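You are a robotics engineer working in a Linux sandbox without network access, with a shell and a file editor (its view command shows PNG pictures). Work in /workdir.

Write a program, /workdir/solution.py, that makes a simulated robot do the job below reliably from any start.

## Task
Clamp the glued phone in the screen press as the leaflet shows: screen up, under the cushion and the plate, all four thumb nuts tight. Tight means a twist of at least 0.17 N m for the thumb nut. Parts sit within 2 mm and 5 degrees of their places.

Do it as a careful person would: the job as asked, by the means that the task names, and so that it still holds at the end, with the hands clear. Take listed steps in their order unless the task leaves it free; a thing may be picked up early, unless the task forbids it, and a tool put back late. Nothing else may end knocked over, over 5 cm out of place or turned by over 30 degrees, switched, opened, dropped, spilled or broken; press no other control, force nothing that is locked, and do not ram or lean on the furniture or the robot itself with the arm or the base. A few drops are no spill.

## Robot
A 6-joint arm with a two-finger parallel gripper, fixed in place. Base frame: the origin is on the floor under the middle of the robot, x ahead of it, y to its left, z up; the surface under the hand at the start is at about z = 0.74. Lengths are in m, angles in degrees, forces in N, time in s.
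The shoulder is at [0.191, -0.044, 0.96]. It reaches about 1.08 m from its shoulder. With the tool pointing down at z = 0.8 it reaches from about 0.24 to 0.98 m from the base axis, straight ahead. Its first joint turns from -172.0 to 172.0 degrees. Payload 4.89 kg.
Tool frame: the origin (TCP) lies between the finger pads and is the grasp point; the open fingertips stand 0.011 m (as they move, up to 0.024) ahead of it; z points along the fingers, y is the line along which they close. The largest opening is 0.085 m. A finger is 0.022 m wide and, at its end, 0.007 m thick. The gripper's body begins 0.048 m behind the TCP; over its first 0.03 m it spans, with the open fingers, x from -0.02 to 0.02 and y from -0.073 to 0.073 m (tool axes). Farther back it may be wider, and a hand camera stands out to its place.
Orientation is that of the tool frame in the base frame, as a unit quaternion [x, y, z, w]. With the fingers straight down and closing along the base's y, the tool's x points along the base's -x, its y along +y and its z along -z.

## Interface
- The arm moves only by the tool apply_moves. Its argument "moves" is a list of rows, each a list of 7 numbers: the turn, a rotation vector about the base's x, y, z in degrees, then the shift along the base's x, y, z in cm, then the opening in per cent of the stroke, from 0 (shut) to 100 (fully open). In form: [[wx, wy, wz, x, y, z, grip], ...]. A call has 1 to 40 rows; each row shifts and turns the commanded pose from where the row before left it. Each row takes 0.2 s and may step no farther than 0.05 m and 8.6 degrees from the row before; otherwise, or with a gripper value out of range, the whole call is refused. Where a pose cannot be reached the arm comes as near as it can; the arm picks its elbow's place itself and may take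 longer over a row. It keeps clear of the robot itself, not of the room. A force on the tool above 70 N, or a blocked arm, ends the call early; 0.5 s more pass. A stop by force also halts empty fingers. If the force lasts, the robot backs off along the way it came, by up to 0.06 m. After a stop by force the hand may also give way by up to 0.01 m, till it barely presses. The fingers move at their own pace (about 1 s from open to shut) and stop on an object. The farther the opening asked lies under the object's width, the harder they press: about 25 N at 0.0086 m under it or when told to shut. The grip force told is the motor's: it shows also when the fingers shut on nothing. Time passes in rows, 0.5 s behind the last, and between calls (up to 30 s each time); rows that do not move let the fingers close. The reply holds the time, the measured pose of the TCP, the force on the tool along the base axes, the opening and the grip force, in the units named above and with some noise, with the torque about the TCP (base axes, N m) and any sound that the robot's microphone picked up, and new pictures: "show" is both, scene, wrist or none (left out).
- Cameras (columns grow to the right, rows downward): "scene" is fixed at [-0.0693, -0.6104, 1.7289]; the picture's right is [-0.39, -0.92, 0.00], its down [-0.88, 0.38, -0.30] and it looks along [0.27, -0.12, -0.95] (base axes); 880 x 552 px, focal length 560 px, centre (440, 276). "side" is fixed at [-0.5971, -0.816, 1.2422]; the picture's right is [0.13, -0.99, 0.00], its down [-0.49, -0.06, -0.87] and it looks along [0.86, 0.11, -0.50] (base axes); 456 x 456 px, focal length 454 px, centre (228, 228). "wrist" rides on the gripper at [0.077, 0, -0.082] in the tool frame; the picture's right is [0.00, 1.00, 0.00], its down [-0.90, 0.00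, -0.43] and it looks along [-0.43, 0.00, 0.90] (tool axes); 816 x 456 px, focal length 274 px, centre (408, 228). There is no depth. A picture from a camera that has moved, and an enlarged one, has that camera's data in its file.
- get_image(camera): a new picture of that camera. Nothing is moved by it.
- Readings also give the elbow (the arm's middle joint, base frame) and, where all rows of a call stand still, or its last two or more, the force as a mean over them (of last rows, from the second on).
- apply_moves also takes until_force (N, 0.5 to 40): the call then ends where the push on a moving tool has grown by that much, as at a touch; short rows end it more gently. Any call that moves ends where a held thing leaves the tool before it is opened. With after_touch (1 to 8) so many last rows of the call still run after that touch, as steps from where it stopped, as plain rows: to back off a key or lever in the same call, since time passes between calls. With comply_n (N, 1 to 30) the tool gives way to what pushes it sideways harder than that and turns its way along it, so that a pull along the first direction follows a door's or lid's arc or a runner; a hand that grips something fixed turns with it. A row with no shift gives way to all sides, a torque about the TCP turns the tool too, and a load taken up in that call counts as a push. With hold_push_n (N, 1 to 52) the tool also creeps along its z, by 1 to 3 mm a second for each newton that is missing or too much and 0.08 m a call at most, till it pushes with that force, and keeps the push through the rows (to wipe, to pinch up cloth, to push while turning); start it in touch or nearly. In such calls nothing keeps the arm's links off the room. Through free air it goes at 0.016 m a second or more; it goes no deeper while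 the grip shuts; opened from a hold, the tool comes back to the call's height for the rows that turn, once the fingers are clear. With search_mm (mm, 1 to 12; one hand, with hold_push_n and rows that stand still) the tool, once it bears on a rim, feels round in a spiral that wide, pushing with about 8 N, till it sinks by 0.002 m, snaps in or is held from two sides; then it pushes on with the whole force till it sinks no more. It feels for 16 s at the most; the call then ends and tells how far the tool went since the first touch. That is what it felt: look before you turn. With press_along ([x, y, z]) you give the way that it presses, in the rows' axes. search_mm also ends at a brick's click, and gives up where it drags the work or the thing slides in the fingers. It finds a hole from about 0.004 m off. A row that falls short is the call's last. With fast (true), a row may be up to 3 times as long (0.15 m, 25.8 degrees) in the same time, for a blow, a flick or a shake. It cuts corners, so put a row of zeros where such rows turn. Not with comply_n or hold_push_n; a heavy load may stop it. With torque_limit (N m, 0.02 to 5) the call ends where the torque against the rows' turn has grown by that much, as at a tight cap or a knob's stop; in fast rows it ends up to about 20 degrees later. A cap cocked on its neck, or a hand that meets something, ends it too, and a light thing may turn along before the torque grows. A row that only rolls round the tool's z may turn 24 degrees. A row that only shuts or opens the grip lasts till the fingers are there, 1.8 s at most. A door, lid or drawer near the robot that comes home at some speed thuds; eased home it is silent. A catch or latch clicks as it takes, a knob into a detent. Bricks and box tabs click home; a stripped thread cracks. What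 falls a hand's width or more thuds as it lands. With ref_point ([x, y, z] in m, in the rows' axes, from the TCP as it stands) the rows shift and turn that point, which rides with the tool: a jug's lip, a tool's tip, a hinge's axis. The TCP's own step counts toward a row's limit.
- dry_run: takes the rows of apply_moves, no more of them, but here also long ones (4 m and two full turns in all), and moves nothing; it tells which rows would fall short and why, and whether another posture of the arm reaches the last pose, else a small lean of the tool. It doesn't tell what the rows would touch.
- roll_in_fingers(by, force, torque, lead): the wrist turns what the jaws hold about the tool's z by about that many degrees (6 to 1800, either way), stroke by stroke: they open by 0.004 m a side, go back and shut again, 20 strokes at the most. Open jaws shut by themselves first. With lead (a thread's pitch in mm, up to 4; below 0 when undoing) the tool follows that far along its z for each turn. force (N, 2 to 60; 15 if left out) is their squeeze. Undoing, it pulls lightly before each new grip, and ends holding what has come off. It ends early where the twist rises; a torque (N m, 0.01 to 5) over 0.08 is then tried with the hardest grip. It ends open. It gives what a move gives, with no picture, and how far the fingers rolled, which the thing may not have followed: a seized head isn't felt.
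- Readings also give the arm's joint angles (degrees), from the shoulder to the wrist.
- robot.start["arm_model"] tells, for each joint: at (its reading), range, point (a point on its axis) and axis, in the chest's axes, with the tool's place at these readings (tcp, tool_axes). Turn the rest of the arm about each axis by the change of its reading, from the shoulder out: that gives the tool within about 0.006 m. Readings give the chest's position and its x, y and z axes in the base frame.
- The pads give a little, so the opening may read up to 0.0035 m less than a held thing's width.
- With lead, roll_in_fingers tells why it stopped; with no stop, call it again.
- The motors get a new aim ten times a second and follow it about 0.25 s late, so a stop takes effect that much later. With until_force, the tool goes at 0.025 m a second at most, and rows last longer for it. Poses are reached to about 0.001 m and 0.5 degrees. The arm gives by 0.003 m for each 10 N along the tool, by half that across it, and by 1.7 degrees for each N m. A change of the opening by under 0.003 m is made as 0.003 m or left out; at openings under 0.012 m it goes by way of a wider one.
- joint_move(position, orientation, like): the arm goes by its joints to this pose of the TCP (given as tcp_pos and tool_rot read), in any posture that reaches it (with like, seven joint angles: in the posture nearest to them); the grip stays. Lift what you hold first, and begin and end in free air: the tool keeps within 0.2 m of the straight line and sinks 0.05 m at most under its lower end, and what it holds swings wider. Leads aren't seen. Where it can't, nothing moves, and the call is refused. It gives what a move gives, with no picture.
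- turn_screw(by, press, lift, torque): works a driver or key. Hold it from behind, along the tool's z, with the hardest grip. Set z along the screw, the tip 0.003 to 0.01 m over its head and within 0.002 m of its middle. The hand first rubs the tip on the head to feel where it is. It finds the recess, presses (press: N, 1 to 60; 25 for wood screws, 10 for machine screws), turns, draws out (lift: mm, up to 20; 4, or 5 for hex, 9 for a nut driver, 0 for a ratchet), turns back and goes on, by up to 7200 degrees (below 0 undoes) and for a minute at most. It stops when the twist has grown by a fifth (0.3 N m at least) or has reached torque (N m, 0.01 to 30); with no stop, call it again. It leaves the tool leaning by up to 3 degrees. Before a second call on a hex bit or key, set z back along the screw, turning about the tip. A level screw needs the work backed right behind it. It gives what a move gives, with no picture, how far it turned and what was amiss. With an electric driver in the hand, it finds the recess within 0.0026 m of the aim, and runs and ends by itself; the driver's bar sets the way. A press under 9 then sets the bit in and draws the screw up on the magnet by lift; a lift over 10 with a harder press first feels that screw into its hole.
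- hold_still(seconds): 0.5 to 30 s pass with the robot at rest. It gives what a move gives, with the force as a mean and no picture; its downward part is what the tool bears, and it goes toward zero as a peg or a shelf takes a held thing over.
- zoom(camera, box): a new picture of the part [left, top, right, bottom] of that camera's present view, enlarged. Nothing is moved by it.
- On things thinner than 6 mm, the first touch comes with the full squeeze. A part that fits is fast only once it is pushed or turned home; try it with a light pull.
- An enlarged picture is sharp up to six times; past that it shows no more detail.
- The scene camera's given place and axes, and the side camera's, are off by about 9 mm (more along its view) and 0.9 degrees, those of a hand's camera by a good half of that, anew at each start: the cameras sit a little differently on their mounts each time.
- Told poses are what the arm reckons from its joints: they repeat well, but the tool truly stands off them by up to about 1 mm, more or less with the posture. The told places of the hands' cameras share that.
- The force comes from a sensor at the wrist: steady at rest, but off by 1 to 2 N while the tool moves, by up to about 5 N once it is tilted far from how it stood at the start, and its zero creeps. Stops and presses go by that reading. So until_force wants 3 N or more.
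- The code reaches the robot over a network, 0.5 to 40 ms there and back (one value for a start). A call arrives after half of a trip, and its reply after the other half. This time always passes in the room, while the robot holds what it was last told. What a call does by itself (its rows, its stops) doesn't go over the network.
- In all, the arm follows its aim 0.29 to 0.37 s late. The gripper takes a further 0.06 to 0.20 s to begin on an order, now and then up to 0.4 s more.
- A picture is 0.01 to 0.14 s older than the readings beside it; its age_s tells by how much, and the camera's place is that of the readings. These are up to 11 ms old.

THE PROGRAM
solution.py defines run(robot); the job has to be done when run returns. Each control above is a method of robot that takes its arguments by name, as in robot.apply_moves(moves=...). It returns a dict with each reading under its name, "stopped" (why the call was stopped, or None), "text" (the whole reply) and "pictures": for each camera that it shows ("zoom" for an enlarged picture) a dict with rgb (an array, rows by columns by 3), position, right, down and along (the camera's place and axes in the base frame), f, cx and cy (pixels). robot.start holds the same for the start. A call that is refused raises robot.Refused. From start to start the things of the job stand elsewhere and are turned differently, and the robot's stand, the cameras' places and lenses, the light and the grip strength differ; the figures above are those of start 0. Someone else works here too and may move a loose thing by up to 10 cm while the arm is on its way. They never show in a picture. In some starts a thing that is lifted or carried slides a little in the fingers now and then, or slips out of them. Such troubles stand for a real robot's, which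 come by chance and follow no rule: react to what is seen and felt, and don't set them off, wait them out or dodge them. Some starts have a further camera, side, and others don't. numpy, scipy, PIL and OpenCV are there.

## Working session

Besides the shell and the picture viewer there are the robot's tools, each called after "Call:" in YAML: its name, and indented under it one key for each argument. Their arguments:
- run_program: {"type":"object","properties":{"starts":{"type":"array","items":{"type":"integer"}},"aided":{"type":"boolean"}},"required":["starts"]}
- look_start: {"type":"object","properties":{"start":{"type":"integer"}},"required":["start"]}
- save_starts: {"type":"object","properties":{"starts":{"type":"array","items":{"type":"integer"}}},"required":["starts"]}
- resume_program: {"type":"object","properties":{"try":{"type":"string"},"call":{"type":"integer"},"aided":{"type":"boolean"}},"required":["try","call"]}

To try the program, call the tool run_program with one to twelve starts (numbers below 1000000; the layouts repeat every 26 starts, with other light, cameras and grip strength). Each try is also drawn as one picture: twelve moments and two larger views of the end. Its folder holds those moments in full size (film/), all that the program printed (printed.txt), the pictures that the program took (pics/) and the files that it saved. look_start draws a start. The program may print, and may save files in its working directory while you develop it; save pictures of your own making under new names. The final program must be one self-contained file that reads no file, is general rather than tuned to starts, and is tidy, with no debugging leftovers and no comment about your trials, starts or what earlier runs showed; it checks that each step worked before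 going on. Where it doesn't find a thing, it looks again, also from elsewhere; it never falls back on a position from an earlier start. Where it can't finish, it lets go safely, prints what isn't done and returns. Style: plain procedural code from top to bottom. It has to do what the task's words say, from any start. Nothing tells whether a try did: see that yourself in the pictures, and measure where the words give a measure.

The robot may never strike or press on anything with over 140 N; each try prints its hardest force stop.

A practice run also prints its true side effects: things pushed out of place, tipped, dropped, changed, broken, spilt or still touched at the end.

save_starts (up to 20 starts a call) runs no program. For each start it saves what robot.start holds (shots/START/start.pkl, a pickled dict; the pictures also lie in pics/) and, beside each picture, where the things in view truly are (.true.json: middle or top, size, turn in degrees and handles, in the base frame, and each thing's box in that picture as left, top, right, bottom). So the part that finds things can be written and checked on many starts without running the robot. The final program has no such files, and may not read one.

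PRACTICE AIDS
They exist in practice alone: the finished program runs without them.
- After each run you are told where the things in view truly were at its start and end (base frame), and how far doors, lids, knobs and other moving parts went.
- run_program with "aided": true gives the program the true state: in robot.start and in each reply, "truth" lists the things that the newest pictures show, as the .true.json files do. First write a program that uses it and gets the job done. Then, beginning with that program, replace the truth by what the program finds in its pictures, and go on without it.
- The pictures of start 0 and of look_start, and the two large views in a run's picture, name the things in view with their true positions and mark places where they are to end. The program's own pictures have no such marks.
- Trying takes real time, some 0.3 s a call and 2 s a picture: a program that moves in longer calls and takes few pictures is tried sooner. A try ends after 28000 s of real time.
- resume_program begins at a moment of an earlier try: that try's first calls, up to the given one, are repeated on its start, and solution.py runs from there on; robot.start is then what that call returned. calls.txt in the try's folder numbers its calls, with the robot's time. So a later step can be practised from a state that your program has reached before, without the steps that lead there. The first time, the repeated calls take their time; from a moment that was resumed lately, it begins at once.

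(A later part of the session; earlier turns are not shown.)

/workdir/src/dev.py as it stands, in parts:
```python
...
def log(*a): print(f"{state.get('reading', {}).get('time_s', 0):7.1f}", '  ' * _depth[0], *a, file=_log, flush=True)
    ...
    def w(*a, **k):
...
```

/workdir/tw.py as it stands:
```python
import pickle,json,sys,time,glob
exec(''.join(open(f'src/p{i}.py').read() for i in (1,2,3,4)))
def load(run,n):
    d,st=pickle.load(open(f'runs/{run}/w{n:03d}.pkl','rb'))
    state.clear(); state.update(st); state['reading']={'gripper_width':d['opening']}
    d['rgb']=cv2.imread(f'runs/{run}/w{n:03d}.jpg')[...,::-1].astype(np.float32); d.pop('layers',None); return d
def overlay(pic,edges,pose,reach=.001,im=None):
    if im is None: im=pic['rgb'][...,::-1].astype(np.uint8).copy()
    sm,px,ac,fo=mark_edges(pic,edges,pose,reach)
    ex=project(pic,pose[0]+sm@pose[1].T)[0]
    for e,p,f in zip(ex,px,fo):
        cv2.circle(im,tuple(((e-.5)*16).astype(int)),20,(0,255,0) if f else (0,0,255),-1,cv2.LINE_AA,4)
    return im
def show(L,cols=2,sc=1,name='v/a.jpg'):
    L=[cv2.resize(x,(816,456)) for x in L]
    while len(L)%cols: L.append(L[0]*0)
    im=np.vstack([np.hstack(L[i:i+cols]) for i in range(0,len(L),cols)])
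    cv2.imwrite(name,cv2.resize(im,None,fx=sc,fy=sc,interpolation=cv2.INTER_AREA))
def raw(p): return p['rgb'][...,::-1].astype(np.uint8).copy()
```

```bash
cd /workdir && sed -n 22,34p runs/010_start1/log.txt | cut -c1-170; cat > an1.py <<'EOF'
import re,sys,glob,numpy as np
def P(s): 
    m=re.search(r'\(([-\d.]+),([-\d.]+),([-\d.]+) y([-\d.]+) t([-\d.]+)\)',s); return np.array(list(map(float,m.groups())))
for run in sys.argv[1:]:
    L=open(f'runs/{run}/log.txt').read().split('\n'); print('==',run)
    for i,l in enumerate(L):
        if 'lower_onto' in l and '!!' not in l:
            seat=P(l); held=P([x for x in L[:i] if ' held ' in x][-1]); g=P(L[i+1]); out=''
            R=lambda y:np.array([[np.cos(y),np.sin(y)],[-np.sin(y),np.cos(y)]])
            for x in L[i+3:i+8]:
                if 'send' in x and ('until_force\': 4' in x or 'hold_push' in x):
                    p=P(x); d=R(np.radians(g[3]))@(p[:2]-g[:2])*1e3
                    out+=f" | {'S' if 'search' in x else 'R' if 'hold' in x else 'F'} {d[0]:+.1f} {d[1]:+.1f} z{(p[2]-seat[2]-held[2])*1e3:+.1f}"+(f" yaw{(p[3]-g[3]+180)%360-180:+.1f}" if seat[2]<.785 else '')
                if 'is_seated' in x or 'run_down' in x or 'go (' in x: break
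            print(f"{l.split()[0]:>6} seat{seat[2]:.4f} held {held[0]*1e3:+.1f} {held[1]*1e3:+.1f} {held[2]*1e3:.1f} t{held[4]}",out)
EOF
python3 an1.py 010_start{0,1,2,4,8,11,15,21}
```

```text
   48.1    fit w5 e250 s0.02 share 0.50 d [1.  2.6 0.2] [-3.2  6.8 -3.7] (0.1115,-0.6816,0.7402 y61.1 t7.5)
   48.1    mount [-0.71  2.56  9.96 -4.6  -0.66  4.3 ] bench 0.74 (0.1094,-0.6906,0.7400 y64.8 t0.0)
   49.6    go (0.1094,-0.6906,0.8450 y-156.8 t0.0) miss [ 0.1  0.7 -0.1] 0.32 1.5s j7 -120 cl 0.044
   50.9    go (0.1094,-0.6906,0.8209 y-156.8 t0.0) miss [-0.3 -0.1 -0.5] 0.32 1.3s j7 -120 cl 0.049
   54.7    send 11 {'until_force': 4.0} (0.1091,-0.6908,0.7887 y-156.6 t0.3) F [-0.8, -0.3, 1.6] w 0.0 
   56.9    send 16 {'until_force': 4.0} (0.1090,-0.6919,0.7832 y-156.6 t0.3) F [-0.5, 0.1, 1.1] w 0.0 stopped in row 8: the force on the tool changed by as much as was as
   58.0    mount [-0.71  3.62  7.63 -4.8  -0.64  4.23] bench 0.74257 (0.1094,-0.6906,0.7426 y64.8 t0.0)
   58.0  put_in phone
   58.0    ready_press
   58.0    find phone
   63.9      go (-0.0364,-0.8236,0.8476 y75.0 t0.0) miss [-0.4 -0.5 -0.3] 0.38 4.5s j7 -1 cl 0.078
   63.9      sightings pic6 phone [-0.0364, -0.8236, 0.74] 0.14 -> [[0.9813 (-0.0624,-0.8376,0.7426 y75.0 t0.0)]]
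   63.9      fit w6 e124 s1e-05 share 0.87 d [1.  0.2 0. ] [ 0.  -0.   2.5] (-0.0624,-0.8367,0.7426 y77.5 t0.0)
== 010_start0
 104.2 seat0.7565 held +0.8 -0.7 21.9 t0.1  | F -0.1 +0.7 z+0.1 yaw+0.0
 152.2 seat0.7665 held +0.8 -0.6 21.9 t0.1  | F -0.1 -0.3 z+1.0 yaw-0.1
 179.8 seat0.7755 held -0.2 -0.8 36.4 t0.3  | F -0.6 -0.1 z-0.0 yaw-0.2
 248.6 seat0.7892 held -0.5 -0.6 29.7 t0.2  | F +0.2 +0.1 z+3.3 | S +0.1 +1.5 z-0.2 | R +0.1 +2.4 z-1.3
 356.4 seat0.7892 held -0.6 -0.6 29.0 t1.0  | F +0.5 +1.1 z+3.1 | S -1.1 +1.6 z-0.7 | R -0.9 +2.0 z-1.5
 485.1 seat0.7892 held +0.4 -0.6 29.2 t0.9  | F +0.1 +0.8 z+2.4 | S -0.3 +1.3 z-0.7 | R -0.1 +0.9 z-1.8
 597.6 seat0.7892 held -0.1 -0.6 29.4 t0.4  | F +0.1 -0.5 z+3.6 | S -0.1 +2.1 z-0.1 | R -0.6 +2.2 z-1.0
== 010_start1
  77.0 seat0.7594 held -0.2 -0.6 20.6 t1.2  | F -0.3 +0.4 z+11.9 yaw-0.2 | S +0.1 +0.4 z+0.3 yaw+0.4
 131.3 seat0.7694 held +0.2 -0.3 19.9 t0.4  | F -0.3 -0.4 z+0.4 yaw-0.1
 161.0 seat0.7784 held -0.9 -0.2 37.2 t0.6  | F +0.1 -0.5 z+0.1 yaw+0.1
 192.3 seat0.7921 held -1.2 -0.3 29.1 t0.9  | F -0.3 -0.1 z-0.7 | R -0.4 -0.0 z-1.8
 293.3 seat0.7921 held -0.7 -0.2 28.1 t1.4  | F -0.4 -0.4 z-0.5 | R -0.1 -0.8 z-1.5
 392.6 seat0.7921 held -0.7 -0.3 27.5 t1.1  | F -0.4 +0.2 z-0.8 | R -0.2 -0.4 z-1.9
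 491.5 seat0.7921 held -0.6 -0.2 28.6 t1.2  | F -0.1 -0.2 z-0.7 | R +0.1 -0.3 z-1.8
== 010_start2
  70.8 seat0.7571 held +0.5 +0.5 21.4 t0.0  | F -0.2 +0.2 z+0.3 yaw-0.2
 100.9 seat0.7671 held -0.1 +0.5 20.8 t0.2  | F +0.6 +0.1 z+0.5 yaw-0.2
 129.4 seat0.7761 held +0.3 +0.4 34.9 t0.5  | F -0.3 +0.4 z+0.1 yaw+0.4
 160.0 seat0.7898 held -1.4 +0.6 28.1 t0.8  | F +0.1 -0.2 z+0.4 | R -0.1 +0.4 z-1.1
 260.4 seat0.7898 held -1.0 +0.5 28.6 t1.1  | F -0.5 -0.4 z-0.3 | R -0.5 -0.3 z-1.1
 363.4 seat0.7898 held -0.9 +0.5 28.7 t0.6  | F -0.0 -0.3 z+0.1 | R -0.2 +0.2 z-1.3
 465.3 seat0.7898 held -0.3 +0.5 27.6 t0.9  | F +0.0 +0.1 z+2.0 | S -0.3 -0.5 z-0.5 | R -0.0 -0.3 z-1.5
== 010_start4
  60.5 seat0.7574 held +0.4 +0.0 20.5 t0.2  | F -0.4 -0.8 z+12.2 yaw-0.2 | S +0.3 +0.1 z-0.1 yaw+0.4
 117.2 seat0.7674 held -0.1 +0.1 21.2 t0.3  | F -0.4 +0.0 z+0.6 yaw+0.2
 144.6 seat0.7764 held -0.4 -0.2 35.8 t0.5  | F -0.0 -0.2 z-0.1 yaw+0.4
 177.2 seat0.7901 held -0.3 -0.0 28.8 t1.3  | F -0.4 +0.7 z+2.7 | S -0.9 +0.5 z-0.8 | R -0.9 +0.2 z-1.8
 280.9 seat0.7901 held -1.2 -0.0 27.1 t1.3  | F -0.1 +0.7 z+3.2 | S -1.6 -0.2 z-1.1 | R -1.9 +0.0 z-2.0
 389.8 seat0.7901 held -1.2 +0.0 27.9 t1.3  | F -0.5 -0.3 z+2.5 | S -0.0 +0.1 z-1.0 | R -0.3 +0.7 z-2.0
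 509.5 seat0.7901 held -0.6 -0.0 28.3 t1.1  | F +0.4 -0.3 z+3.0 | S -0.7 -0.3 z-1.5 | R -0.4 -0.1 z-2.5
== 010_start8
 131.1 seat0.7575 held +0.1 +0.3 21.4 t0.0  | F +0.7 -0.6 z-0.2 yaw+0.0
 176.7 seat0.7675 held +0.3 +0.3 21.7 t0.1  | F -0.5 -0.0 z+0.7 yaw+0.1
 283.6 seat0.7765 held +0.2 +0.3 36.1 t0.1  | F +0.1 +0.2 z+0.4 yaw+0.0
 334.9 seat0.7902 held -0.5 +0.3 28.8 t1.0  | F -0.5 +0.5 z-0.2 | R -0.5 +0.6 z-1.2
 433.3 seat0.7902 held -0.3 +0.3 28.3 t0.9  | F +0.5 +0.3 z+2.6 | S -0.6 +0.2 z-0.3 | R -0.2 +0.4 z-1.4
 535.6 seat0.7902 held +1.0 +0.3 29.5 t0.1  | F +0.4 +0.3 z+3.2 | S +0.4 +1.1 z+0.9 | R +0.4 +0.9 z-0.3
 657.2 seat0.7902 held -0.2 +0.3 28.8 t1.1  | F +0.9 +0.1 z+3.2 | S -0.5 +0.7 z-0.7 | R -0.7 +0.7 z-1.4
== 010_start11
  76.8 seat0.7573 held +0.4 -0.4 21.4 t0.3  | F -1.0 +0.2 z+11.3 yaw+0.2 | S -1.0 +0.1 z-0.2 yaw+0.5
== 010_start15
  56.2 seat0.7570 held +0.3 -0.7 21.4 t0.3  | F +0.3 +0.9 z+0.9 yaw-0.2
  87.0 seat0.7670 held +0.9 -0.7 20.2 t0.4  | F +0.4 +0.1 z+1.6 yaw+0.0 | S +0.9 +1.4 z+0.8 yaw+0.7
 176.0 seat0.7760 held +0.4 -0.6 34.3 t0.6  | F -0.5 -0.4 z+0.9 yaw-0.3
 208.0 seat0.7897 held +0.1 -0.8 27.5 t0.7  | F +0.6 +0.4 z+1.3 | R +0.5 +0.3 z-0.6
 333.2 seat0.7897 held -0.9 -0.7 28.5 t1.1  | F -0.0 +0.5 z+0.2 | R -0.3 +1.0 z-0.8
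 431.8 seat0.7897 held -1.1 -0.7 28.1 t1.4  | F +0.1 -0.3 z+3.2 | S -0.3 +0.6 z-0.3 | R -0.3 +0.8 z-1.1
 537.2 seat0.7897 held -0.1 -0.7 27.7 t1.0  | F -0.4 +0.3 z+0.3 | R -0.2 -0.0 z-1.0
== 010_start21
 102.9 seat0.7567 held -0.4 -0.3 21.5 t0.3  | F -0.2 +0.6 z+11.0 yaw+0.0 | S -0.1 +0.2 z-0.4 yaw+0.0
 134.5 seat0.7667 held -0.4 -0.4 22.2 t0.1  | F +0.2 +0.9 z-0.0 yaw-0.1
 164.1 seat0.7757 held -0.1 -0.3 36.0 t0.3  | F -0.1 +0.6 z-0.1 yaw+0.0
 195.5 seat0.7894 held -1.4 -0.4 29.0 t0.4  | F +0.3 +0.0 z+2.7 | S -0.3 +0.2 z-0.6 | R -0.6 +1.1 z-1.4
 300.5 seat0.7894 held -0.9 -0.3 28.9 t0.7  | F +0.5 +1.0 z+2.6 | S +1.0 +0.5 z+2.5
 326.8 seat0.7894 held -1.1 -0.3 29.0 t1.6  | F +0.3 -0.4 z+2.6 | S +0.9 -1.2 z+2.5
 353.2 seat0.7894 held -1.2 -0.3 29.1 t1.7  | F -0.4 +0.1 z+1.7 | S -0.6 -0.1 z-1.5 | R -0.7 +0.1 z-2.3
 458.4 seat0.7894 held -2.1 -0.4 28.1 t0.9  | F +0.4 +0.4 z+2.9 | S -1.2 +0.5 z-0.8 | R -1.3 +1.3 z-1.7
```

```bash
cd /workdir && python3 - <<'EOF'
s=open('tw.py').read()
s=s.replace("""d['rgb']=cv2.imread(f'runs/{run}/w{n:03d}.jpg')[...,::-1].astype(np.float32)""","""fs=[f for f in sorted(glob.glob(f'runs/{run}/pics/*.png')) if ('wrist' in f or 'zoom' in f) and '/000_' not in f]; d['rgb']=cv2.imread(fs[n-1])[...,::-1].astype(np.float32)""")
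open('tw.py','w').write(s)
EOF
grep -h " held " runs/010_start{0,1,2,4,8,15,21}/log.txt | awk '$0 !~ /w 0.02[45]/' | cut -c1-80
cat > t10.py <<'EOF'
exec(open('/workdir/tw.py').read())
L=[]
for R,n in (('010_start10',13),('010_start18',17),('010_start11',13),('010_start0',4),('010_start12',6),('010_start1',5)):
    p=load(R,n); l=np.log(cv2.GaussianBlur(p['rgb'],(0,0),1.2)+10); g=l[...,1]-(l[...,0]+l[...,2])/2
    L.append(cv2.cvtColor(np.clip(60+g*600,0,255).astype(np.uint8),cv2.COLOR_GRAY2BGR))
show(L,2,.9)
EOF
python3 t10.py
```

```text
  104.2      held (0.0008,-0.0007,0.0219 y0.2 t0.1) w 0.0592
  152.2      held (0.0008,-0.0006,0.0219 y0.8 t0.1) w 0.0572
  179.8      held (-0.0002,-0.0008,0.0364 y0.7 t0.3) w 0.018
   77.0      held (-0.0002,-0.0006,0.0206 y-0.3 t1.2) w 0.0591
   88.3        send 4 {'hold_push_n': 8, 'search_mm': 4} (0.1099,-0.6902,0.7803 
  131.3      held (0.0002,-0.0003,0.0199 y0.3 t0.4) w 0.0568
  161.0      held (-0.0009,-0.0002,0.0372 y0.2 t0.6) w 0.0179
   70.8      held (0.0005,0.0005,0.0214 y-0.1 t0.0) w 0.0588
  100.9      held (-0.0001,0.0005,0.0208 y0.1 t0.2) w 0.0568
  129.4      held (0.0003,0.0004,0.0349 y0.1 t0.5) w 0.018
   60.5      held (0.0004,0.0000,0.0205 y0.2 t0.2) w 0.0588
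   72.6        send 4 {'hold_push_n': 8, 'search_mm': 4} (0.6829,0.0574,0.7778 y
  117.2      held (-0.0001,0.0001,0.0212 y-0.0 t0.3) w 0.057
  144.6      held (-0.0004,-0.0002,0.0358 y0.1 t0.5) w 0.0178
  131.1      held (0.0001,0.0003,0.0214 y0.1 t0.0) w 0.0588
  176.7      held (0.0003,0.0003,0.0217 y0.3 t0.1) w 0.0567
  224.1      held (-0.0001,0.0003,0.0346 y-0.0 t0.6) w 0.0181
  255.7      held (0.0005,0.0003,0.0389 y0.2 t0.2) w 0.0181
  283.6      held (0.0002,0.0003,0.0361 y-0.0 t0.1) w 0.0181
  535.6      held (0.0010,0.0003,0.0295 y-0.0 t0.1) w 0.0239
  548.3        send 4 {'hold_push_n': 8, 'search_mm': 4} (0.3459,-0.6542,0.8206 
   56.2      held (0.0003,-0.0007,0.0214 y-0.0 t0.3) w 0.0589
   87.0      held (0.0009,-0.0007,0.0202 y0.1 t0.4) w 0.0567
  146.7      held (-0.0000,-0.0009,0.0358 y-0.1 t0.4) w 0.0181
  176.0      held (0.0004,-0.0006,0.0343 y-0.1 t0.6) w 0.0181
  102.9      held (-0.0004,-0.0003,0.0215 y0.1 t0.3) w 0.0589
  114.6        send 4 {'hold_push_n': 8, 'search_mm': 4} (0.6030,-0.6190,0.7778 
  134.5      held (-0.0004,-0.0004,0.0222 y0.0 t0.1) w 0.0568
  164.1      held (-0.0001,-0.0003,0.0360 y0.2 t0.3) w 0.0179
```

View /workdir/v/a.jpg

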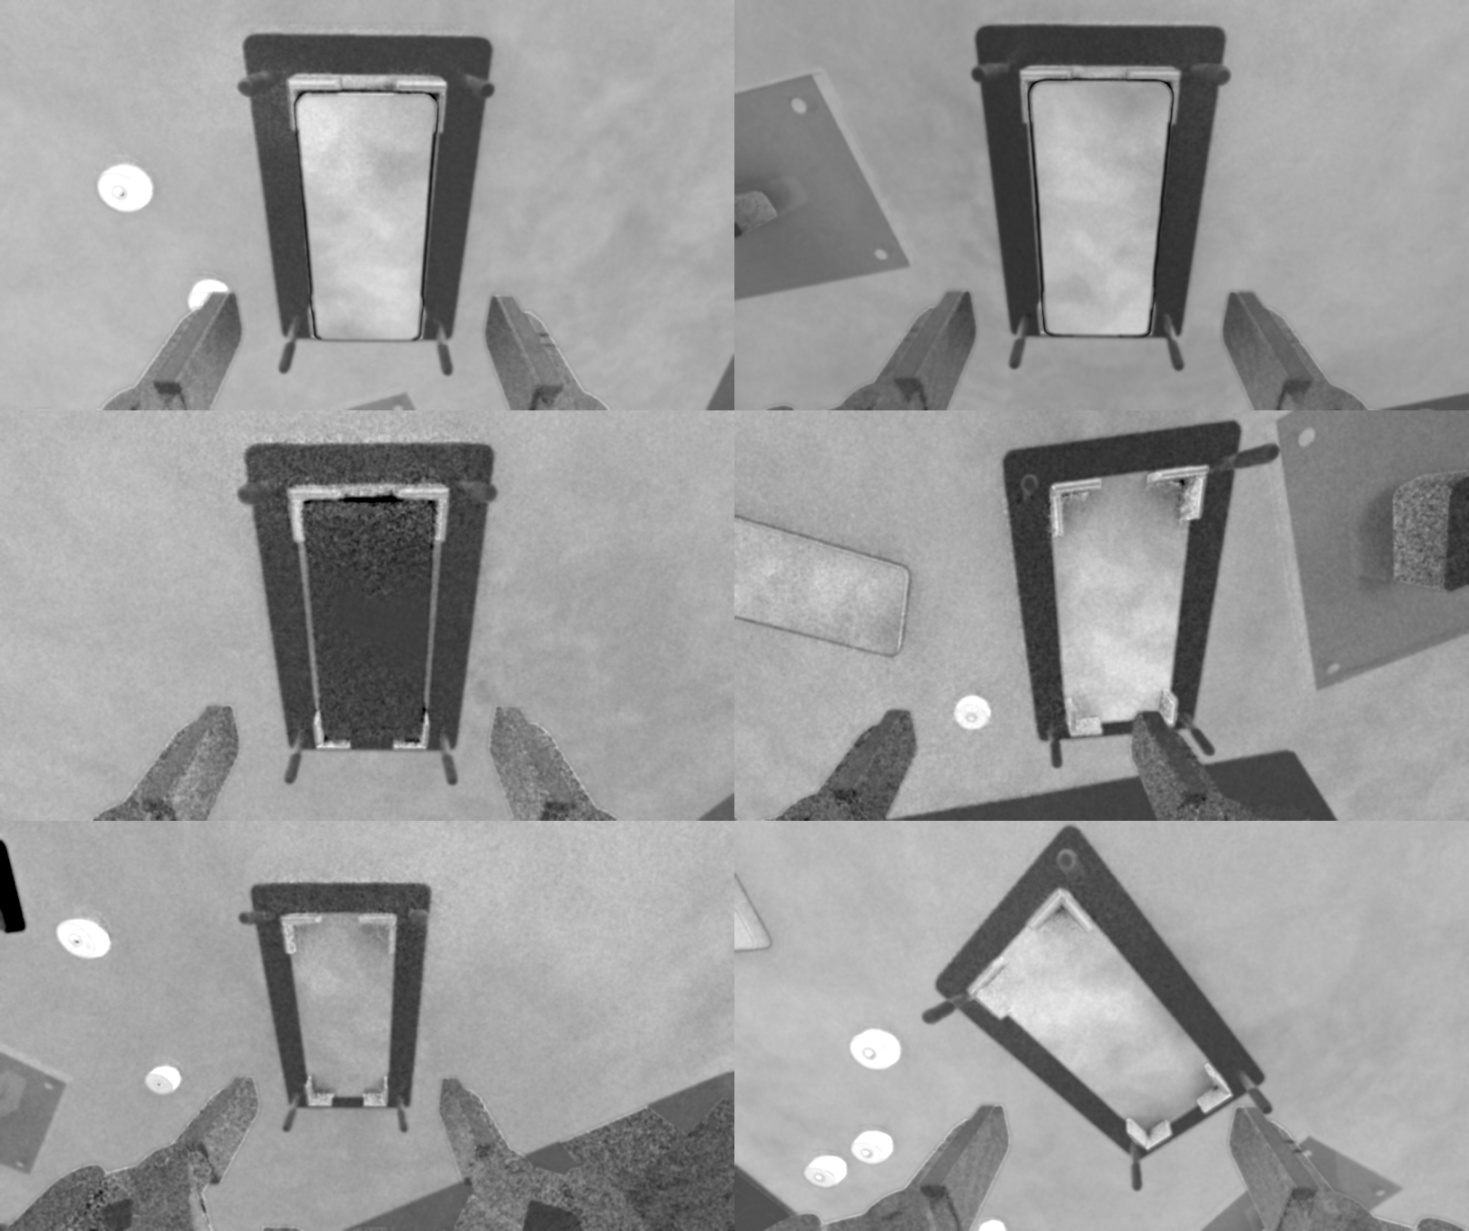

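```bash
cd /workdir && python3 - <<'EOF'
import re,glob,collections,numpy as np
D=collections.defaultdict(list)
for f in sorted(glob.glob('runs/010_*/log.txt')):
    for l in open(f):
        m=re.search(r'fit w(\d+) e(\d+) s(\S+) share (\S+)',l)
        if m: D[m[2],m[3]].append((float(m[4]),f.split('start')[1].split('/')[0]+':'+m[1]))
for k,v in sorted(D.items()):
    v.sort(); s=np.array([x[0] for x in v]); print(k,len(v),np.percentile(s,[10,50,90]).round(2),[f'{a}@{b}' for a,b in v[:9]])
EOF
grep -h "Mishap\|!! " runs/010_start{8,15,1}/log.txt | cut -c1-120 | head -30
```

```text
('124', '0.002') 10 [0.89 0.97 0.98] ['0.82@1:8', '0.9@11:12', '0.9@15:8', '0.91@10:8', '0.96@18:8', '0.98@0:13', '0.98@21:13', '0.98@2:11', '0.98@4:8']
('124', '0.003') 10 [0.64 0.82 0.91] ['0.6@15:9', '0.65@10:9', '0.67@11:13', '0.78@21:14', '0.78@8:15', '0.87@1:9', '0.89@0:14', '0.89@2:12', '0.91@18:9']
('124', '0.02') 25 [0.08 0.44 0.5 ] ['0.0@11:17', '0.0@11:21', '0.0@11:7', '0.2@11:25', '0.21@11:29', '0.34@2:7', '0.36@11:15', '0.38@11:15', '0.38@11:21']
('124', '1e-05') 53 [0.34 0.85 1.  ] ['0.0@11:7', '0.1@2:7', '0.23@11:15', '0.28@11:15', '0.34@11:21', '0.34@11:29', '0.35@11:25', '0.36@11:17', '0.42@11:28']
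('126', '0.002') 27 [0.95 0.97 0.98] ['0.95@10:12', '0.95@10:18', '0.95@10:43', '0.95@10:44', '0.95@21:17', '0.96@10:19', '0.96@10:31', '0.96@10:37', '0.96@2:15']
('126', '0.003') 18 [0.92 0.94 0.99] ['0.9@10:13', '0.91@18:42', '0.92@18:22', '0.93@18:32', '0.93@4:15', '0.94@10:26', '0.94@10:32', '0.94@10:45', '0.94@18:27']
('126', '0.02') 10 [0.94 0.99 1.  ] ['0.93@18:24', '0.94@10:28', '0.94@10:34', '0.95@18:29', '0.98@10:15', '1.0@0:18', '1.0@10:41', '1.0@18:19', '1.0@18:34']
('126', '1e-05') 50 [0.17 1.   1.  ] ['0.13@10:15', '0.13@10:28', '0.13@10:34', '0.13@18:29', '0.13@18:34', '0.17@10:41', '0.48@18:24', '0.49@0:18', '0.49@18:19']
('190', '1e-05') 82 [0.54 0.72 0.88] ['0.49@18:16', '0.49@1:18', '0.52@15:23', '0.53@4:18', '0.53@8:32', '0.54@10:25', '0.54@10:30', '0.54@10:31', '0.54@10:38']
('20', '1e-05') 29 [0.75 0.9  1.  ] ['0.7@15:36', '0.7@15:46', '0.75@0:43', '0.75@1:34', '0.75@8:44', '0.8@15:41', '0.8@21:34', '0.8@8:49', '0.85@0:52']
('208', '0.002') 10 [0.86 0.92 0.94] ['0.85@15:19', '0.86@8:32', '0.88@21:21', '0.89@0:24', '0.91@8:36', '0.92@15:23', '0.92@2:19', '0.93@8:28', '0.94@4:18']
('208', '0.003') 7 [0.96 0.99 1.  ] ['0.92@15:24', '0.98@21:22', '0.99@0:25', '0.99@8:37', '1.0@1:19', '1.0@2:20', '1.0@4:19']
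('208', '0.02') 4 [0.22 0.74 0.8 ] ['0.0@15:15', '0.72@15:14', '0.75@15:17', '0.82@1:71']
('208', '1e-05') 80 [0.56 0.92 1.  ] ['0.0@15:15', '0.04@21:46', '0.04@21:47', '0.05@21:42', '0.05@21:44', '0.05@21:45', '0.5@1:70', '0.51@1:68', '0.56@1:52']
('250', '0.02') 72 [0.52 0.94 0.98] ['0.2@12:5', '0.21@12:12', '0.22@12:19', '0.3@12:7', '0.32@12:21', '0.35@12:14', '0.5@1:5', '0.52@2:3', '0.53@1:3']
('250', '1e-05') 43 [0.39 0.64 0.87] ['0.07@21:6', '0.19@1:1', '0.21@4:1', '0.33@10:1', '0.38@15:1', '0.42@18:1', '0.43@24:1', '0.44@24:13', '0.44@24:31']
('72', '0.0003') 159 [0.9  0.94 0.96] ['0.0@1:51', '0.0@1:57', '0.0@1:63', '0.0@4:66', '0.18@1:67', '0.2@1:69', '0.9@0:70', '0.9@0:78', '0.9@1:43']
('72', '0.002') 29 [0.9 1.  1. ] ['0.84@21:26', '0.86@21:35', '0.88@21:33', '0.9@21:31', '0.96@0:51', '0.96@1:33', '0.98@1:23', '0.98@1:38', '0.98@8:53']
('72', '0.02') 2 [1. 1. 1.] ['1.0@4:37', '1.0@4:37']
('72', '1e-05') 66 [0.86 0.99 1.  ] ['0.2@4:37', '0.2@4:37', '0.72@8:46', '0.78@8:41', '0.82@2:27', '0.84@8:39', '0.86@15:31', '0.86@1:37', '0.9@1:32']
   67.9      !! find Mishap("the base can't be found")
   67.9    !! calibrate Mishap("the base can't be found")
  158.3      !! pick Mishap('the cushion slipped out of the fingers')
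  158.3    !! put_in Mishap('the cushion slipped out of the fingers')
  204.3      !! pick Mishap('the plate slipped out of the fingers')
  204.3    !! put_in Mishap('the plate slipped out of the fingers')
  224.1      !! place Mishap('the press has been moved')
  224.1    !! put_in Mishap('the press has been moved')
  255.7      !! place Mishap('the press has been moved')
  255.7    !! put_in Mishap('the press has been moved')
  624.2      !! find Mishap('the nut is out of reach')
  624.2    !! put_nut_on Mishap('the nut is out of reach')
  124.1      !! pick Mishap('the plate is no longer where it was seen')
  124.1    !! put_in Mishap('the plate is no longer where it was seen')
  146.7      !! place Mishap('the press has been moved')
  146.7    !! put_in Mishap('the press has been moved')
 1243.1    !! tighten Mishap("a nut isn't on its stud")
```

```bash
cd /workdir && grep -n -B14 -A16 "slipped" runs/010_start8/log.txt | cut -c1-170 | grep -v " go (" | head -120
```

```text
84-  145.8      fit w15 e124 s0.003 share 0.78 d [ 0.3 -0.2  0.3] [ 0.5  0.5 -0.1] (0.3451,-0.7376,0.7578 y121.3 t0.7)
85-  145.8    <- True
86-  145.8  put_in cushion
87-  145.8    ready_press
88-  145.8    find cushion
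90-  148.4      sightings pic16 cushion [0.0826, -0.8759, 0.74] 0.14 -> [[0.988 (0.0966,-0.8659,0.7407 y120.0 t0.0)]]
91-  148.4      fit w16 e126 s1e-05 share 1.00 d [-0.5  0.1  0. ] [-0.   0.   0.4] (0.0968,-0.8663,0.7407 y120.4 t0.0)
92-  148.4    <- (0.0968,-0.8663,0.7407 y120.4 t0.0)
93-  148.4    pick cushion (0.0968,-0.8663,0.7407 y120.4 t0.0) [[0 0 0] [0 0 0.012] [0 0 -0.012] [180 0 0] [180 0 0.012] [180 0 -0.012]]
96-  151.7      fit w17 e126 s1e-05 share 1.00 d [0.2 0.1 0. ] [ 0.  0. -0.] (0.0966,-0.8662,0.7407 y120.4 t0.0)
97-  154.4      send 10 {'until_force': 4.0} (0.0973,-0.8659,0.7609 y120.4 t0.1) F [0.1, -0.3, 0.2] w 0.0725 
98:  158.3      !! pick Mishap('the cushion slipped out of the fingers')
99:  158.3    !! put_in Mishap('the cushion slipped out of the fingers')
100-  158.3  make_safe
101-  159.7  look_at_press
103-  162.2    fit w18 e190 s1e-05 share 0.84 d [ 0.1 -0.3  0. ] [-0.  0.  0.] (0.3453,-0.7377,0.7407 y121.4 t0.0)
104-  162.2  <- pic18
105-  162.2  put_in cushion
106-  162.2    ready_press
107-  162.2    find cushion
109-  164.7      sightings pic19 cushion [0.0972, -0.8658, 0.7407] 0.14 -> [[0.9901 (0.0972,-0.8678,0.7407 y120.0 t0.0)]]
110-  164.7      fit w19 e126 s1e-05 share 1.00 d [0.6 0.1 0. ] [ 0.  -0.   0.5] (0.0969,-0.8673,0.7407 y120.5 t0.0)
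111-  164.7    <- (0.0969,-0.8673,0.7407 y120.5 t0.0)
112-  164.7    pick cushion (0.0969,-0.8673,0.7407 y120.5 t0.0) [[0 0 0] [0 0 0.012] [0 0 -0.012] [180 0 0] [180 0 0.012] [180 0 -0.012]]
115-  168.0      fit w20 e126 s1e-05 share 1.00 d [ 0.5 -0.1 -0. ] [-0.  0.  0.] (0.0967,-0.8668,0.7407 y120.5 t0.0)
--
132-  190.1      fit w22 e126 s0.003 share 0.96 d [0.3 0.3 0.6] [0.  0.4 0.1] (0.3448,-0.7375,0.7681 y121.5 t0.4)
133-  190.1    <- True
134-  190.1  put_in plate
135-  190.1    ready_press
136-  190.1    find plate
138-  193.2      sightings pic23 plate [0.1036, -0.6569, 0.74] 0.14 -> [[0.9921 (0.1176,-0.6469,0.7407 y10.0 t0.0)]]
139-  193.2      fit w23 e208 s1e-05 share 0.97 d [-4.1  0.2 -0. ] [ 0.   0.  -3.3] (0.1136,-0.6474,0.7407 y6.7 t0.0)
140-  193.2    <- (0.1136,-0.6474,0.7407 y6.7 t0.0)
141-  193.2    pick plate (0.1136,-0.6474,0.7407 y6.7 t0.0) [[0 0 0] [180 0 0]]
144-  196.2      fit w24 e208 s1e-05 share 0.99 d [-0.1  0.3 -0. ] [ 0.   0.  -0.1] (0.1134,-0.6471,0.7407 y6.6 t0.0)
145-  200.3      send 17 {'until_force': 4.0} (0.1135,-0.6474,0.7761 y-173.2 t0.3) F [0.4, -0.3, 0.5] w 0.0403 
146:  204.3      !! pick Mishap('the plate slipped out of the fingers')
147:  204.3    !! put_in Mishap('the plate slipped out of the fingers')
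148-  204.3  make_safe
149-  205.3  look_at_press
151-  208.1    fit w25 e190 s1e-05 share 0.84 d [ 0.1 -0.1 -0. ] [-0.  0. -0.] (0.3453,-0.7375,0.7407 y121.4 t0.0)
152-  208.1  <- pic25
153-  208.1  put_in plate
154-  208.1    ready_press
155-  208.1    find plate
157-  211.0      sightings pic26 plate [0.1136, -0.647, 0.7407] 0.14 -> [[0.9908 (0.1156,-0.6430,0.7407 y5.0 t0.0)]]
158-  211.0      fit w26 e208 s1e-05 share 0.98 d [-5.6 -0.9 -0. ] [0.  0.  1.4] (0.1101,-0.6444,0.7407 y6.4 t0.0)
159-  211.0    <- (0.1101,-0.6444,0.7407 y6.4 t0.0)
160-  211.0    pick plate (0.1101,-0.6444,0.7407 y6.4 t0.0) [[0 0 0] [180 0 0]]
163-  214.1      fit w27 e208 s1e-05 share 1.00 d [-0.1 -0.3 -0. ] [ 0.  -0.  -0.1] (0.1101,-0.6446,0.7407 y6.3 t0.0)
```

```bash
cd /workdir && grep -B3 -A12 "pick Mishap\|start_nut Mishap\|place Mishap" runs/010_start0/log.txt | cut -c1-170 | grep -v " go (\|look_at\|<- pic\|ready_press\|make_safe" | head -70; echo; grep -B6 -A12 "w37 e72 s1e-05" runs/010_start4/log.txt | cut -c1-200 | head -24; echo;  grep -B8 -A14 "find Mishap('the nut" runs/010_start8/log.txt | cut -c1-200 
```

```text
  125.5      fit w16 e126 s1e-05 share 1.00 d [-0.2 -0.2 -0. ] [ 0. -0. -0.] (0.0581,-0.8546,0.7397 y13.4 t0.0)
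  128.3      send 10 {'until_force': 4.0} (0.0585,-0.8541,0.7610 y-166.4 t0.3) F [-0.5, -0.4, 1.1] w 0.0724 
  132.2    place cushion
  134.8      !! place Mishap('the cushion slipped out of the fingers')
  134.8    !! put_in Mishap('the cushion slipped out of the fingers')
  138.0    fit w17 e190 s1e-05 share 0.81 d [-0.1 -0.4 -0. ] [-0.  0. -0.] (0.2354,-0.7696,0.7397 y126.7 t0.0)
  138.0  put_in cushion
  138.0    find cushion
  139.8      sightings pic18 cushion [0.1393, -0.8419, 0.7397] 0.14 -> [[0.8651 (0.1593,-0.8439,0.7397 y125.0 t0.0)]]
  139.8      fit w18 e126 s1e-05 share 0.49 d [-4.2  1.   0. ] [ 0.   0.  -0.6] (0.1609,-0.8479,0.7397 y124.4 t0.0)
--
  200.1      fit w28 e72 s1e-05 share 0.98 d [ 0.2 -0.3  0. ] [-0.  -0.   0.1] (0.3761,-0.5237,0.7397 y0.1 t0.0)
  203.3      send 12 {'until_force': 4.0} (0.3768,-0.5234,0.7680 y150.0 t0.2) F [0.5, 0.1, 0.2] w 0.0392 
  206.5    start_nut 0
  208.6      !! start_nut Mishap('the nut slipped out of the fingers')
  208.6    !! put_nut_on Mishap('the nut slipped out of the fingers')
  213.1    fit w29 e208 s1e-05 share 1.00 d [-0.4 -0.2 -0. ] [0.  0.  0.1] (0.2361,-0.7704,0.7397 y126.5 t0.0)
  213.1  put_nut_on 0
  214.4      fit w30 e208 s1e-05 share 1.00 d [ 0.1  0.1 -0. ] [ 0.  0. -0.] (0.2360,-0.7704,0.7397 y126.5 t0.0)
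--
  219.8      fit w32 e72 s1e-05 share 0.96 d [-1.2  0.5  0. ] [-0. -0.  3.] (0.3128,-0.5494,0.7397 y3.0 t0.0)
  223.0      send 12 {'until_force': 4.0} (0.3127,-0.5490,0.7675 y165.1 t0.5) F [0.2, 0.5, -0.6] w 0.0392 
  226.2    start_nut 0
  227.7      !! start_nut Mishap('the nut slipped out of the fingers')
  227.7    !! put_nut_on Mishap('the nut slipped out of the fingers')
  231.8    fit w33 e208 s1e-05 share 1.00 d [ 0.2 -0.3 -0. ] [ 0.  0. -0.] (0.2361,-0.7701,0.7397 y126.5 t0.0)
  231.8  put_nut_on 0
  233.1      fit w34 e208 s1e-05 share 1.00 d [ 0.2  0.2 -0. ] [ 0.  0. -0.] (0.2358,-0.7701,0.7397 y126.4 t0.0)
--
  449.3      fit w46 e72 s1e-05 share 1.00 d [ 0.8 -0.5 -0. ] [-0.  0.  0.] (0.5143,-0.6451,0.7397 y0.0 t0.0)
  452.5      send 12 {'until_force': 4.0} (0.5152,-0.6456,0.7672 y-30.1 t0.3) F [-0.2, 0.5, -0.9] w 0.0388 
  455.7    start_nut 2
  462.8      !! start_nut Mishap('the nut slipped out of the fingers')
  462.8    !! put_nut_on Mishap('the nut slipped out of the fingers')
  467.7    fit w47 e208 s1e-05 share 0.92 d [ 0.5  0.7 -0. ] [ 0.  -0.  -0.1] (0.2356,-0.7705,0.7397 y126.5 t0.0)
  467.7  put_nut_on 2
  469.0      fit w48 e208 s1e-05 share 0.92 d [ 0.1 -0.2 -0. ] [ 0. -0.  0.] (0.2357,-0.7702,0.7397 y126.5 t0.0)

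  476.6    find nut
  478.7      go (0.8850,0.1158,0.8456 y30.0 t0.0) miss [-0.5  0.2  0.3] 0.3 2.1s j7 148 cl 0.178
  478.7      sightings pic36 nut [0.885, 0.1158, 0.74] 0.14 -> []
  478.7      sightings pic nut [0.8275, 0.2203, 0.74] 0.5 -> [[0.6964 (0.7170,0.1458,0.7406 y0.0 t0.0)] [0.4702 (1.3260,0.1758,0.7406 y0.0 t0.0)] [0.4242 (1.2690,0.1338,0.7406 y0.0 t0.0)]]
  481.1      go (0.7170,0.1458,0.8456 y30.0 t0.0) miss [ 0.5  0.2 -0.7] 0.38 2.4s j7 151 cl 0.258
  481.1      sightings pic37 nut [0.717, 0.1458, 0.7406] 0.14 -> [[0.6349 (0.7585,0.0193,0.7406 y0.0 t0.0)] [0.5911 (0.6845,0.1193,0.7406 y0.0 t0.0)]]
  481.1      fit w37 e72 s1e-05 share 0.20 d [ 0.3 -1.3  0. ] [-0.   0.  -8.4] (0.6847,0.1180,0.7406 y-8.4 t0.0)
  481.1      fit w37 e72 s0.02 share 1.00 d [25.2 21.9 43.8] [-0.1  0.3 -0. ] (0.7129,0.1360,0.7844 y-8.4 t0.3)
  481.1      fit w37 e72 s1e-05 share 0.20 d [0.5 2.1 0. ] [ 0.   0.  -8.8] (0.7589,0.0214,0.7406 y-8.8 t0.0)
  481.1      fit w37 e72 s0.02 share 1.00 d [ 0.8 44.7 43.5] [-0.6  0.7  0. ] (0.7666,0.0655,0.7841 y-8.8 t0.9)
  481.1      swing_to 43.03
  483.0        go (0.7175,0.1460,0.9406 y29.7 t0.0) miss [-0.4  0.3  0.5] 0.41 1.9s j7 151 cl 0.293
  490.3      sightings pic nut [0.8275, 0.2203, 0.74] 0.5 -> [[0.9616 (0.8850,0.1278,0.7406 y0.0 t0.0)] [0.7436 (0.7740,0.0738,0.7406 y0.0 t0.0)] [0.721 (0.7170,0.1458,0.7406 y0.0 t0.0)] [0.6187 (0.65
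  494.7      go (0.7740,0.0738,0.8456 y180.0 t0.0) miss [-0.5 -1.1 -0.4] 0.38 4.4s j7 -5 cl 0.280
  494.7      sightings pic38 nut [0.774, 0.0738, 0.7406] 0.14 -> [[0.967 (0.8835,0.1273,0.7406 y0.0 t0.0)] [0.7452 (0.7935,0.0633,0.7406 y0.0 t0.0)] [0.7387 (0.7195,0.1613,0.7406 y0.0 t0.0)]]
  494.7      fit w38 e72 s1e-05 share 1.00 d [ 0.7 -0.4 -0. ] [-0.   0.  -1.4] (0.8842,0.1269,0.7406 y-1.4 t0.0)
  494.7    <- (0.8842,0.1269,0.7406 y-1.4 t0.0)
  494.7    pick nut (0.8842,0.1269,0.7406 y0.0 t0.0) [[15 0 0] [30 0 0] [45 0 0] [60 0 0] [75 0 0] [90 0 0]]
  496.6      go (0.8842,0.1269,0.8456 y180.0 t0.0) miss [0.5 0.2 0.9] 0.26 1.9s j7 -0 cl 0.181
  498.1      go (0.8842,0.1269,0.7917 y180.0 t0.0) miss [-0.6  0.1 -0.4] 0.5 1.5s j7 -1 cl 0.155
  498.1      fit w39 e72 s1e-05 share 0.92 d [-0.8  0.3  0. ] [ 0.  -0.  -7.2] (0.8834,0.1272,0.7406 y-7.2 t0.0)

  622.0      go (0.3443,-0.7389,0.8457 y-58.7 t0.0) miss [ 0.4 -0.   0.2] 0.29 1.4s j7 160 cl 0.135
  622.0      fit w55 e208 s1e-05 share 0.81 d [0.5 0.  0. ] [ 0. -0.  0.] (0.3440,-0.7384,0.7407 y121.3 t0.0)
  622.0    <- pic55
  622.0    ready_press
  622.0    find nut
  622.0      sightings pic nut [0.2216, -0.7909, 0.74] 0.5 -> [[0.5425 (0.2011,-0.7784,0.7407 y0.0 t0.0)] [0.426 (0.1141,-1.2824,0.7407 y0.0 t0.0)]]
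  624.2      go (0.2011,-0.7784,0.8457 y-60.0 t0.0) miss [-0.  -0.1  0.1] 0.26 2.2s j7 150 cl 0.115
  624.2      sightings pic56 nut [0.2011, -0.7784, 0.7407] 0.14 -> []
  624.2      !! find Mishap('the nut is out of reach')
  624.2    !! put_nut_on Mishap('the nut is out of reach')
  624.2  make_safe
  625.1  look_at_press
  626.9    go (0.3440,-0.7384,0.8457 y-58.7 t0.0) miss [ 0.4 -0.1 -0.1] 0.26 1.8s j7 160 cl 0.135
  626.9    fit w57 e208 s1e-05 share 0.76 d [-0.  -0.3  0. ] [ 0. -0. -0.] (0.3443,-0.7383,0.7407 y121.3 t0.0)
  626.9  <- pic57
  626.9  put_nut_on 3
  626.9    look_at_press
  628.2      go (0.3443,-0.7383,0.8457 y-58.7 t0.0) miss [-0.1 -0.2 -0.1] 0.28 1.3s j7 160 cl 0.135
  628.2      fit w58 e208 s1e-05 share 0.82 d [-0.2  0.1 -0. ] [0. 0. 0.] (0.3443,-0.7385,0.7407 y121.3 t0.0)
  628.2    <- pic58
  628.2    ready_press
  628.2    find nut
  628.2      sightings pic nut [0.2216, -0.7909, 0.74] 0.5 -> []
```

```bash
cd /workdir && python3 - <<'EOF'
exec(open('/workdir/tw.py').read())
L=[]
for R,n in (('010_start0',18),('010_start0',49),('010_start4',36),('010_start8',56),('010_start8',28),('010_start15',19),('010_start1',51),('010_start4',66)):
    p=load(R,n); L.append(raw(p))
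show(L,2,.9)
EOF
grep -A14 "pic18 cushion" runs/010_start0/log.txt | cut -c1-170; grep -A12 "462.8  make_safe" runs/010_start0/log.txt | cut -c1-220 | tail -5; grep "w28 \|w32 " runs/010_start8/log.txt; grep "w19 " runs/010_start15/log.txt
```

```text
  139.8      sightings pic18 cushion [0.1393, -0.8419, 0.7397] 0.14 -> [[0.8651 (0.1593,-0.8439,0.7397 y125.0 t0.0)]]
  139.8      fit w18 e126 s1e-05 share 0.49 d [-4.2  1.   0. ] [ 0.   0.  -0.6] (0.1609,-0.8479,0.7397 y124.4 t0.0)
  139.8      fit w18 e126 s0.02 share 1.00 d [14.7 -0.7  8.9] [-0.2  7.5  0.6] (0.1532,-0.8354,0.7486 y125.0 t7.5)
  139.8    <- (0.1532,-0.8354,0.7486 y125.0 t7.5)
  139.8    pick cushion (0.1532,-0.8354,0.7486 y125.0 t7.5) [[0 0 0] [0 0 0.012] [0 0 -0.012] [180 0 0] [180 0 0.012] [180 0 -0.012]]
  142.1      go (0.1516,-0.8332,0.8447 y125.0 t7.5) miss [0.  0.3 0.1] 0.24 2.3s j7 -39 cl 0.110
  143.6      go (0.1516,-0.8332,0.7892 y125.0 t7.5) miss [0.2 0.5 0.1] 0.25 1.5s j7 -39 cl 0.122
  143.6      fit w19 e126 s1e-05 share 1.00 d [ 0.6  0.1 -0. ] [-0.  -0.  -0.1] (0.1527,-0.8349,0.7485 y124.9 t7.5)
  146.5      send 11 {'until_force': 4.0} (0.1506,-0.8334,0.7693 y125.0 t7.6) F [0.2, 0.2, 0.9] w 0.0721 
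  150.7    place cushion
  152.2      go (0.1395,-0.8417,0.8447 y126.7 t0.0) miss [0.  0.4 0. ] 0.27 1.5s j7 -40 cl 0.129
  152.2      fit w20 e126 s0.002 share 1.00 d [0.3 0.6 0. ] [-0.  -0.1 -0.8] (0.1390,-0.8412,0.8231 y126.0 t0.3)
  152.2      held (0.0008,-0.0006,0.0219 y0.8 t0.1) w 0.0572
  152.2      fit w20 e190 s1e-05 share 0.64 d [-1.6  0.1 -0. ] [0.  0.  0.1] (0.2363,-0.7709,0.7397 y126.8 t0.0)
  152.2      lower_onto (0.2354,-0.7696,0.7665 y126.7 t0.0) 0.033
  469.0      fit w48 e208 s1e-05 share 0.92 d [ 0.1 -0.2 -0. ] [ 0. -0.  0.] (0.2357,-0.7702,0.7397 y126.5 t0.0)
  469.0    <- pic48
  469.0    ready_press
  469.0    find nut
  471.0      go (0.2753,-0.6229,0.8447 y134.4 t0.0) miss [-0.4  0.3 -0.1] 0.23 2.0s j7 -37 cl 0.088
  224.1      fit w28 e208 s0.002 share 0.93 d [-0.3 -0.3 -0.3] [0.2 0.6 0. ] (0.2083,-0.8214,0.8107 y121.4 t1.0)
  224.1      fit w28 e190 s1e-05 share 0.54 d [-0.9  3.7  0. ] [0.  0.  0.2] (0.3426,-0.7402,0.7407 y121.5 t0.0)
  255.7      fit w32 e208 s0.002 share 0.86 d [-0.1 -0.3 -4.1] [ 0.1  0.1 -0.2] (0.2072,-0.8211,0.8077 y121.2 t0.3)
  255.7      fit w32 e190 s1e-05 share 0.53 d [-0.8  3.3  0. ] [0.  0.  0.2] (0.3427,-0.7402,0.7407 y121.6 t0.0)
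  146.7      fit w19 e208 s0.002 share 0.85 d [-0.1  0.9 -0.3] [ 0.2 -0.4  0.1] (0.4583,0.5481,0.8092 y-176.9 t0.5)
  146.7      fit w19 e190 s1e-05 share 0.61 d [ 0.6 -4.9  0. ] [ 0. -0.  0.] (0.4679,0.3837,0.7402 y2.9 t0.0)
```

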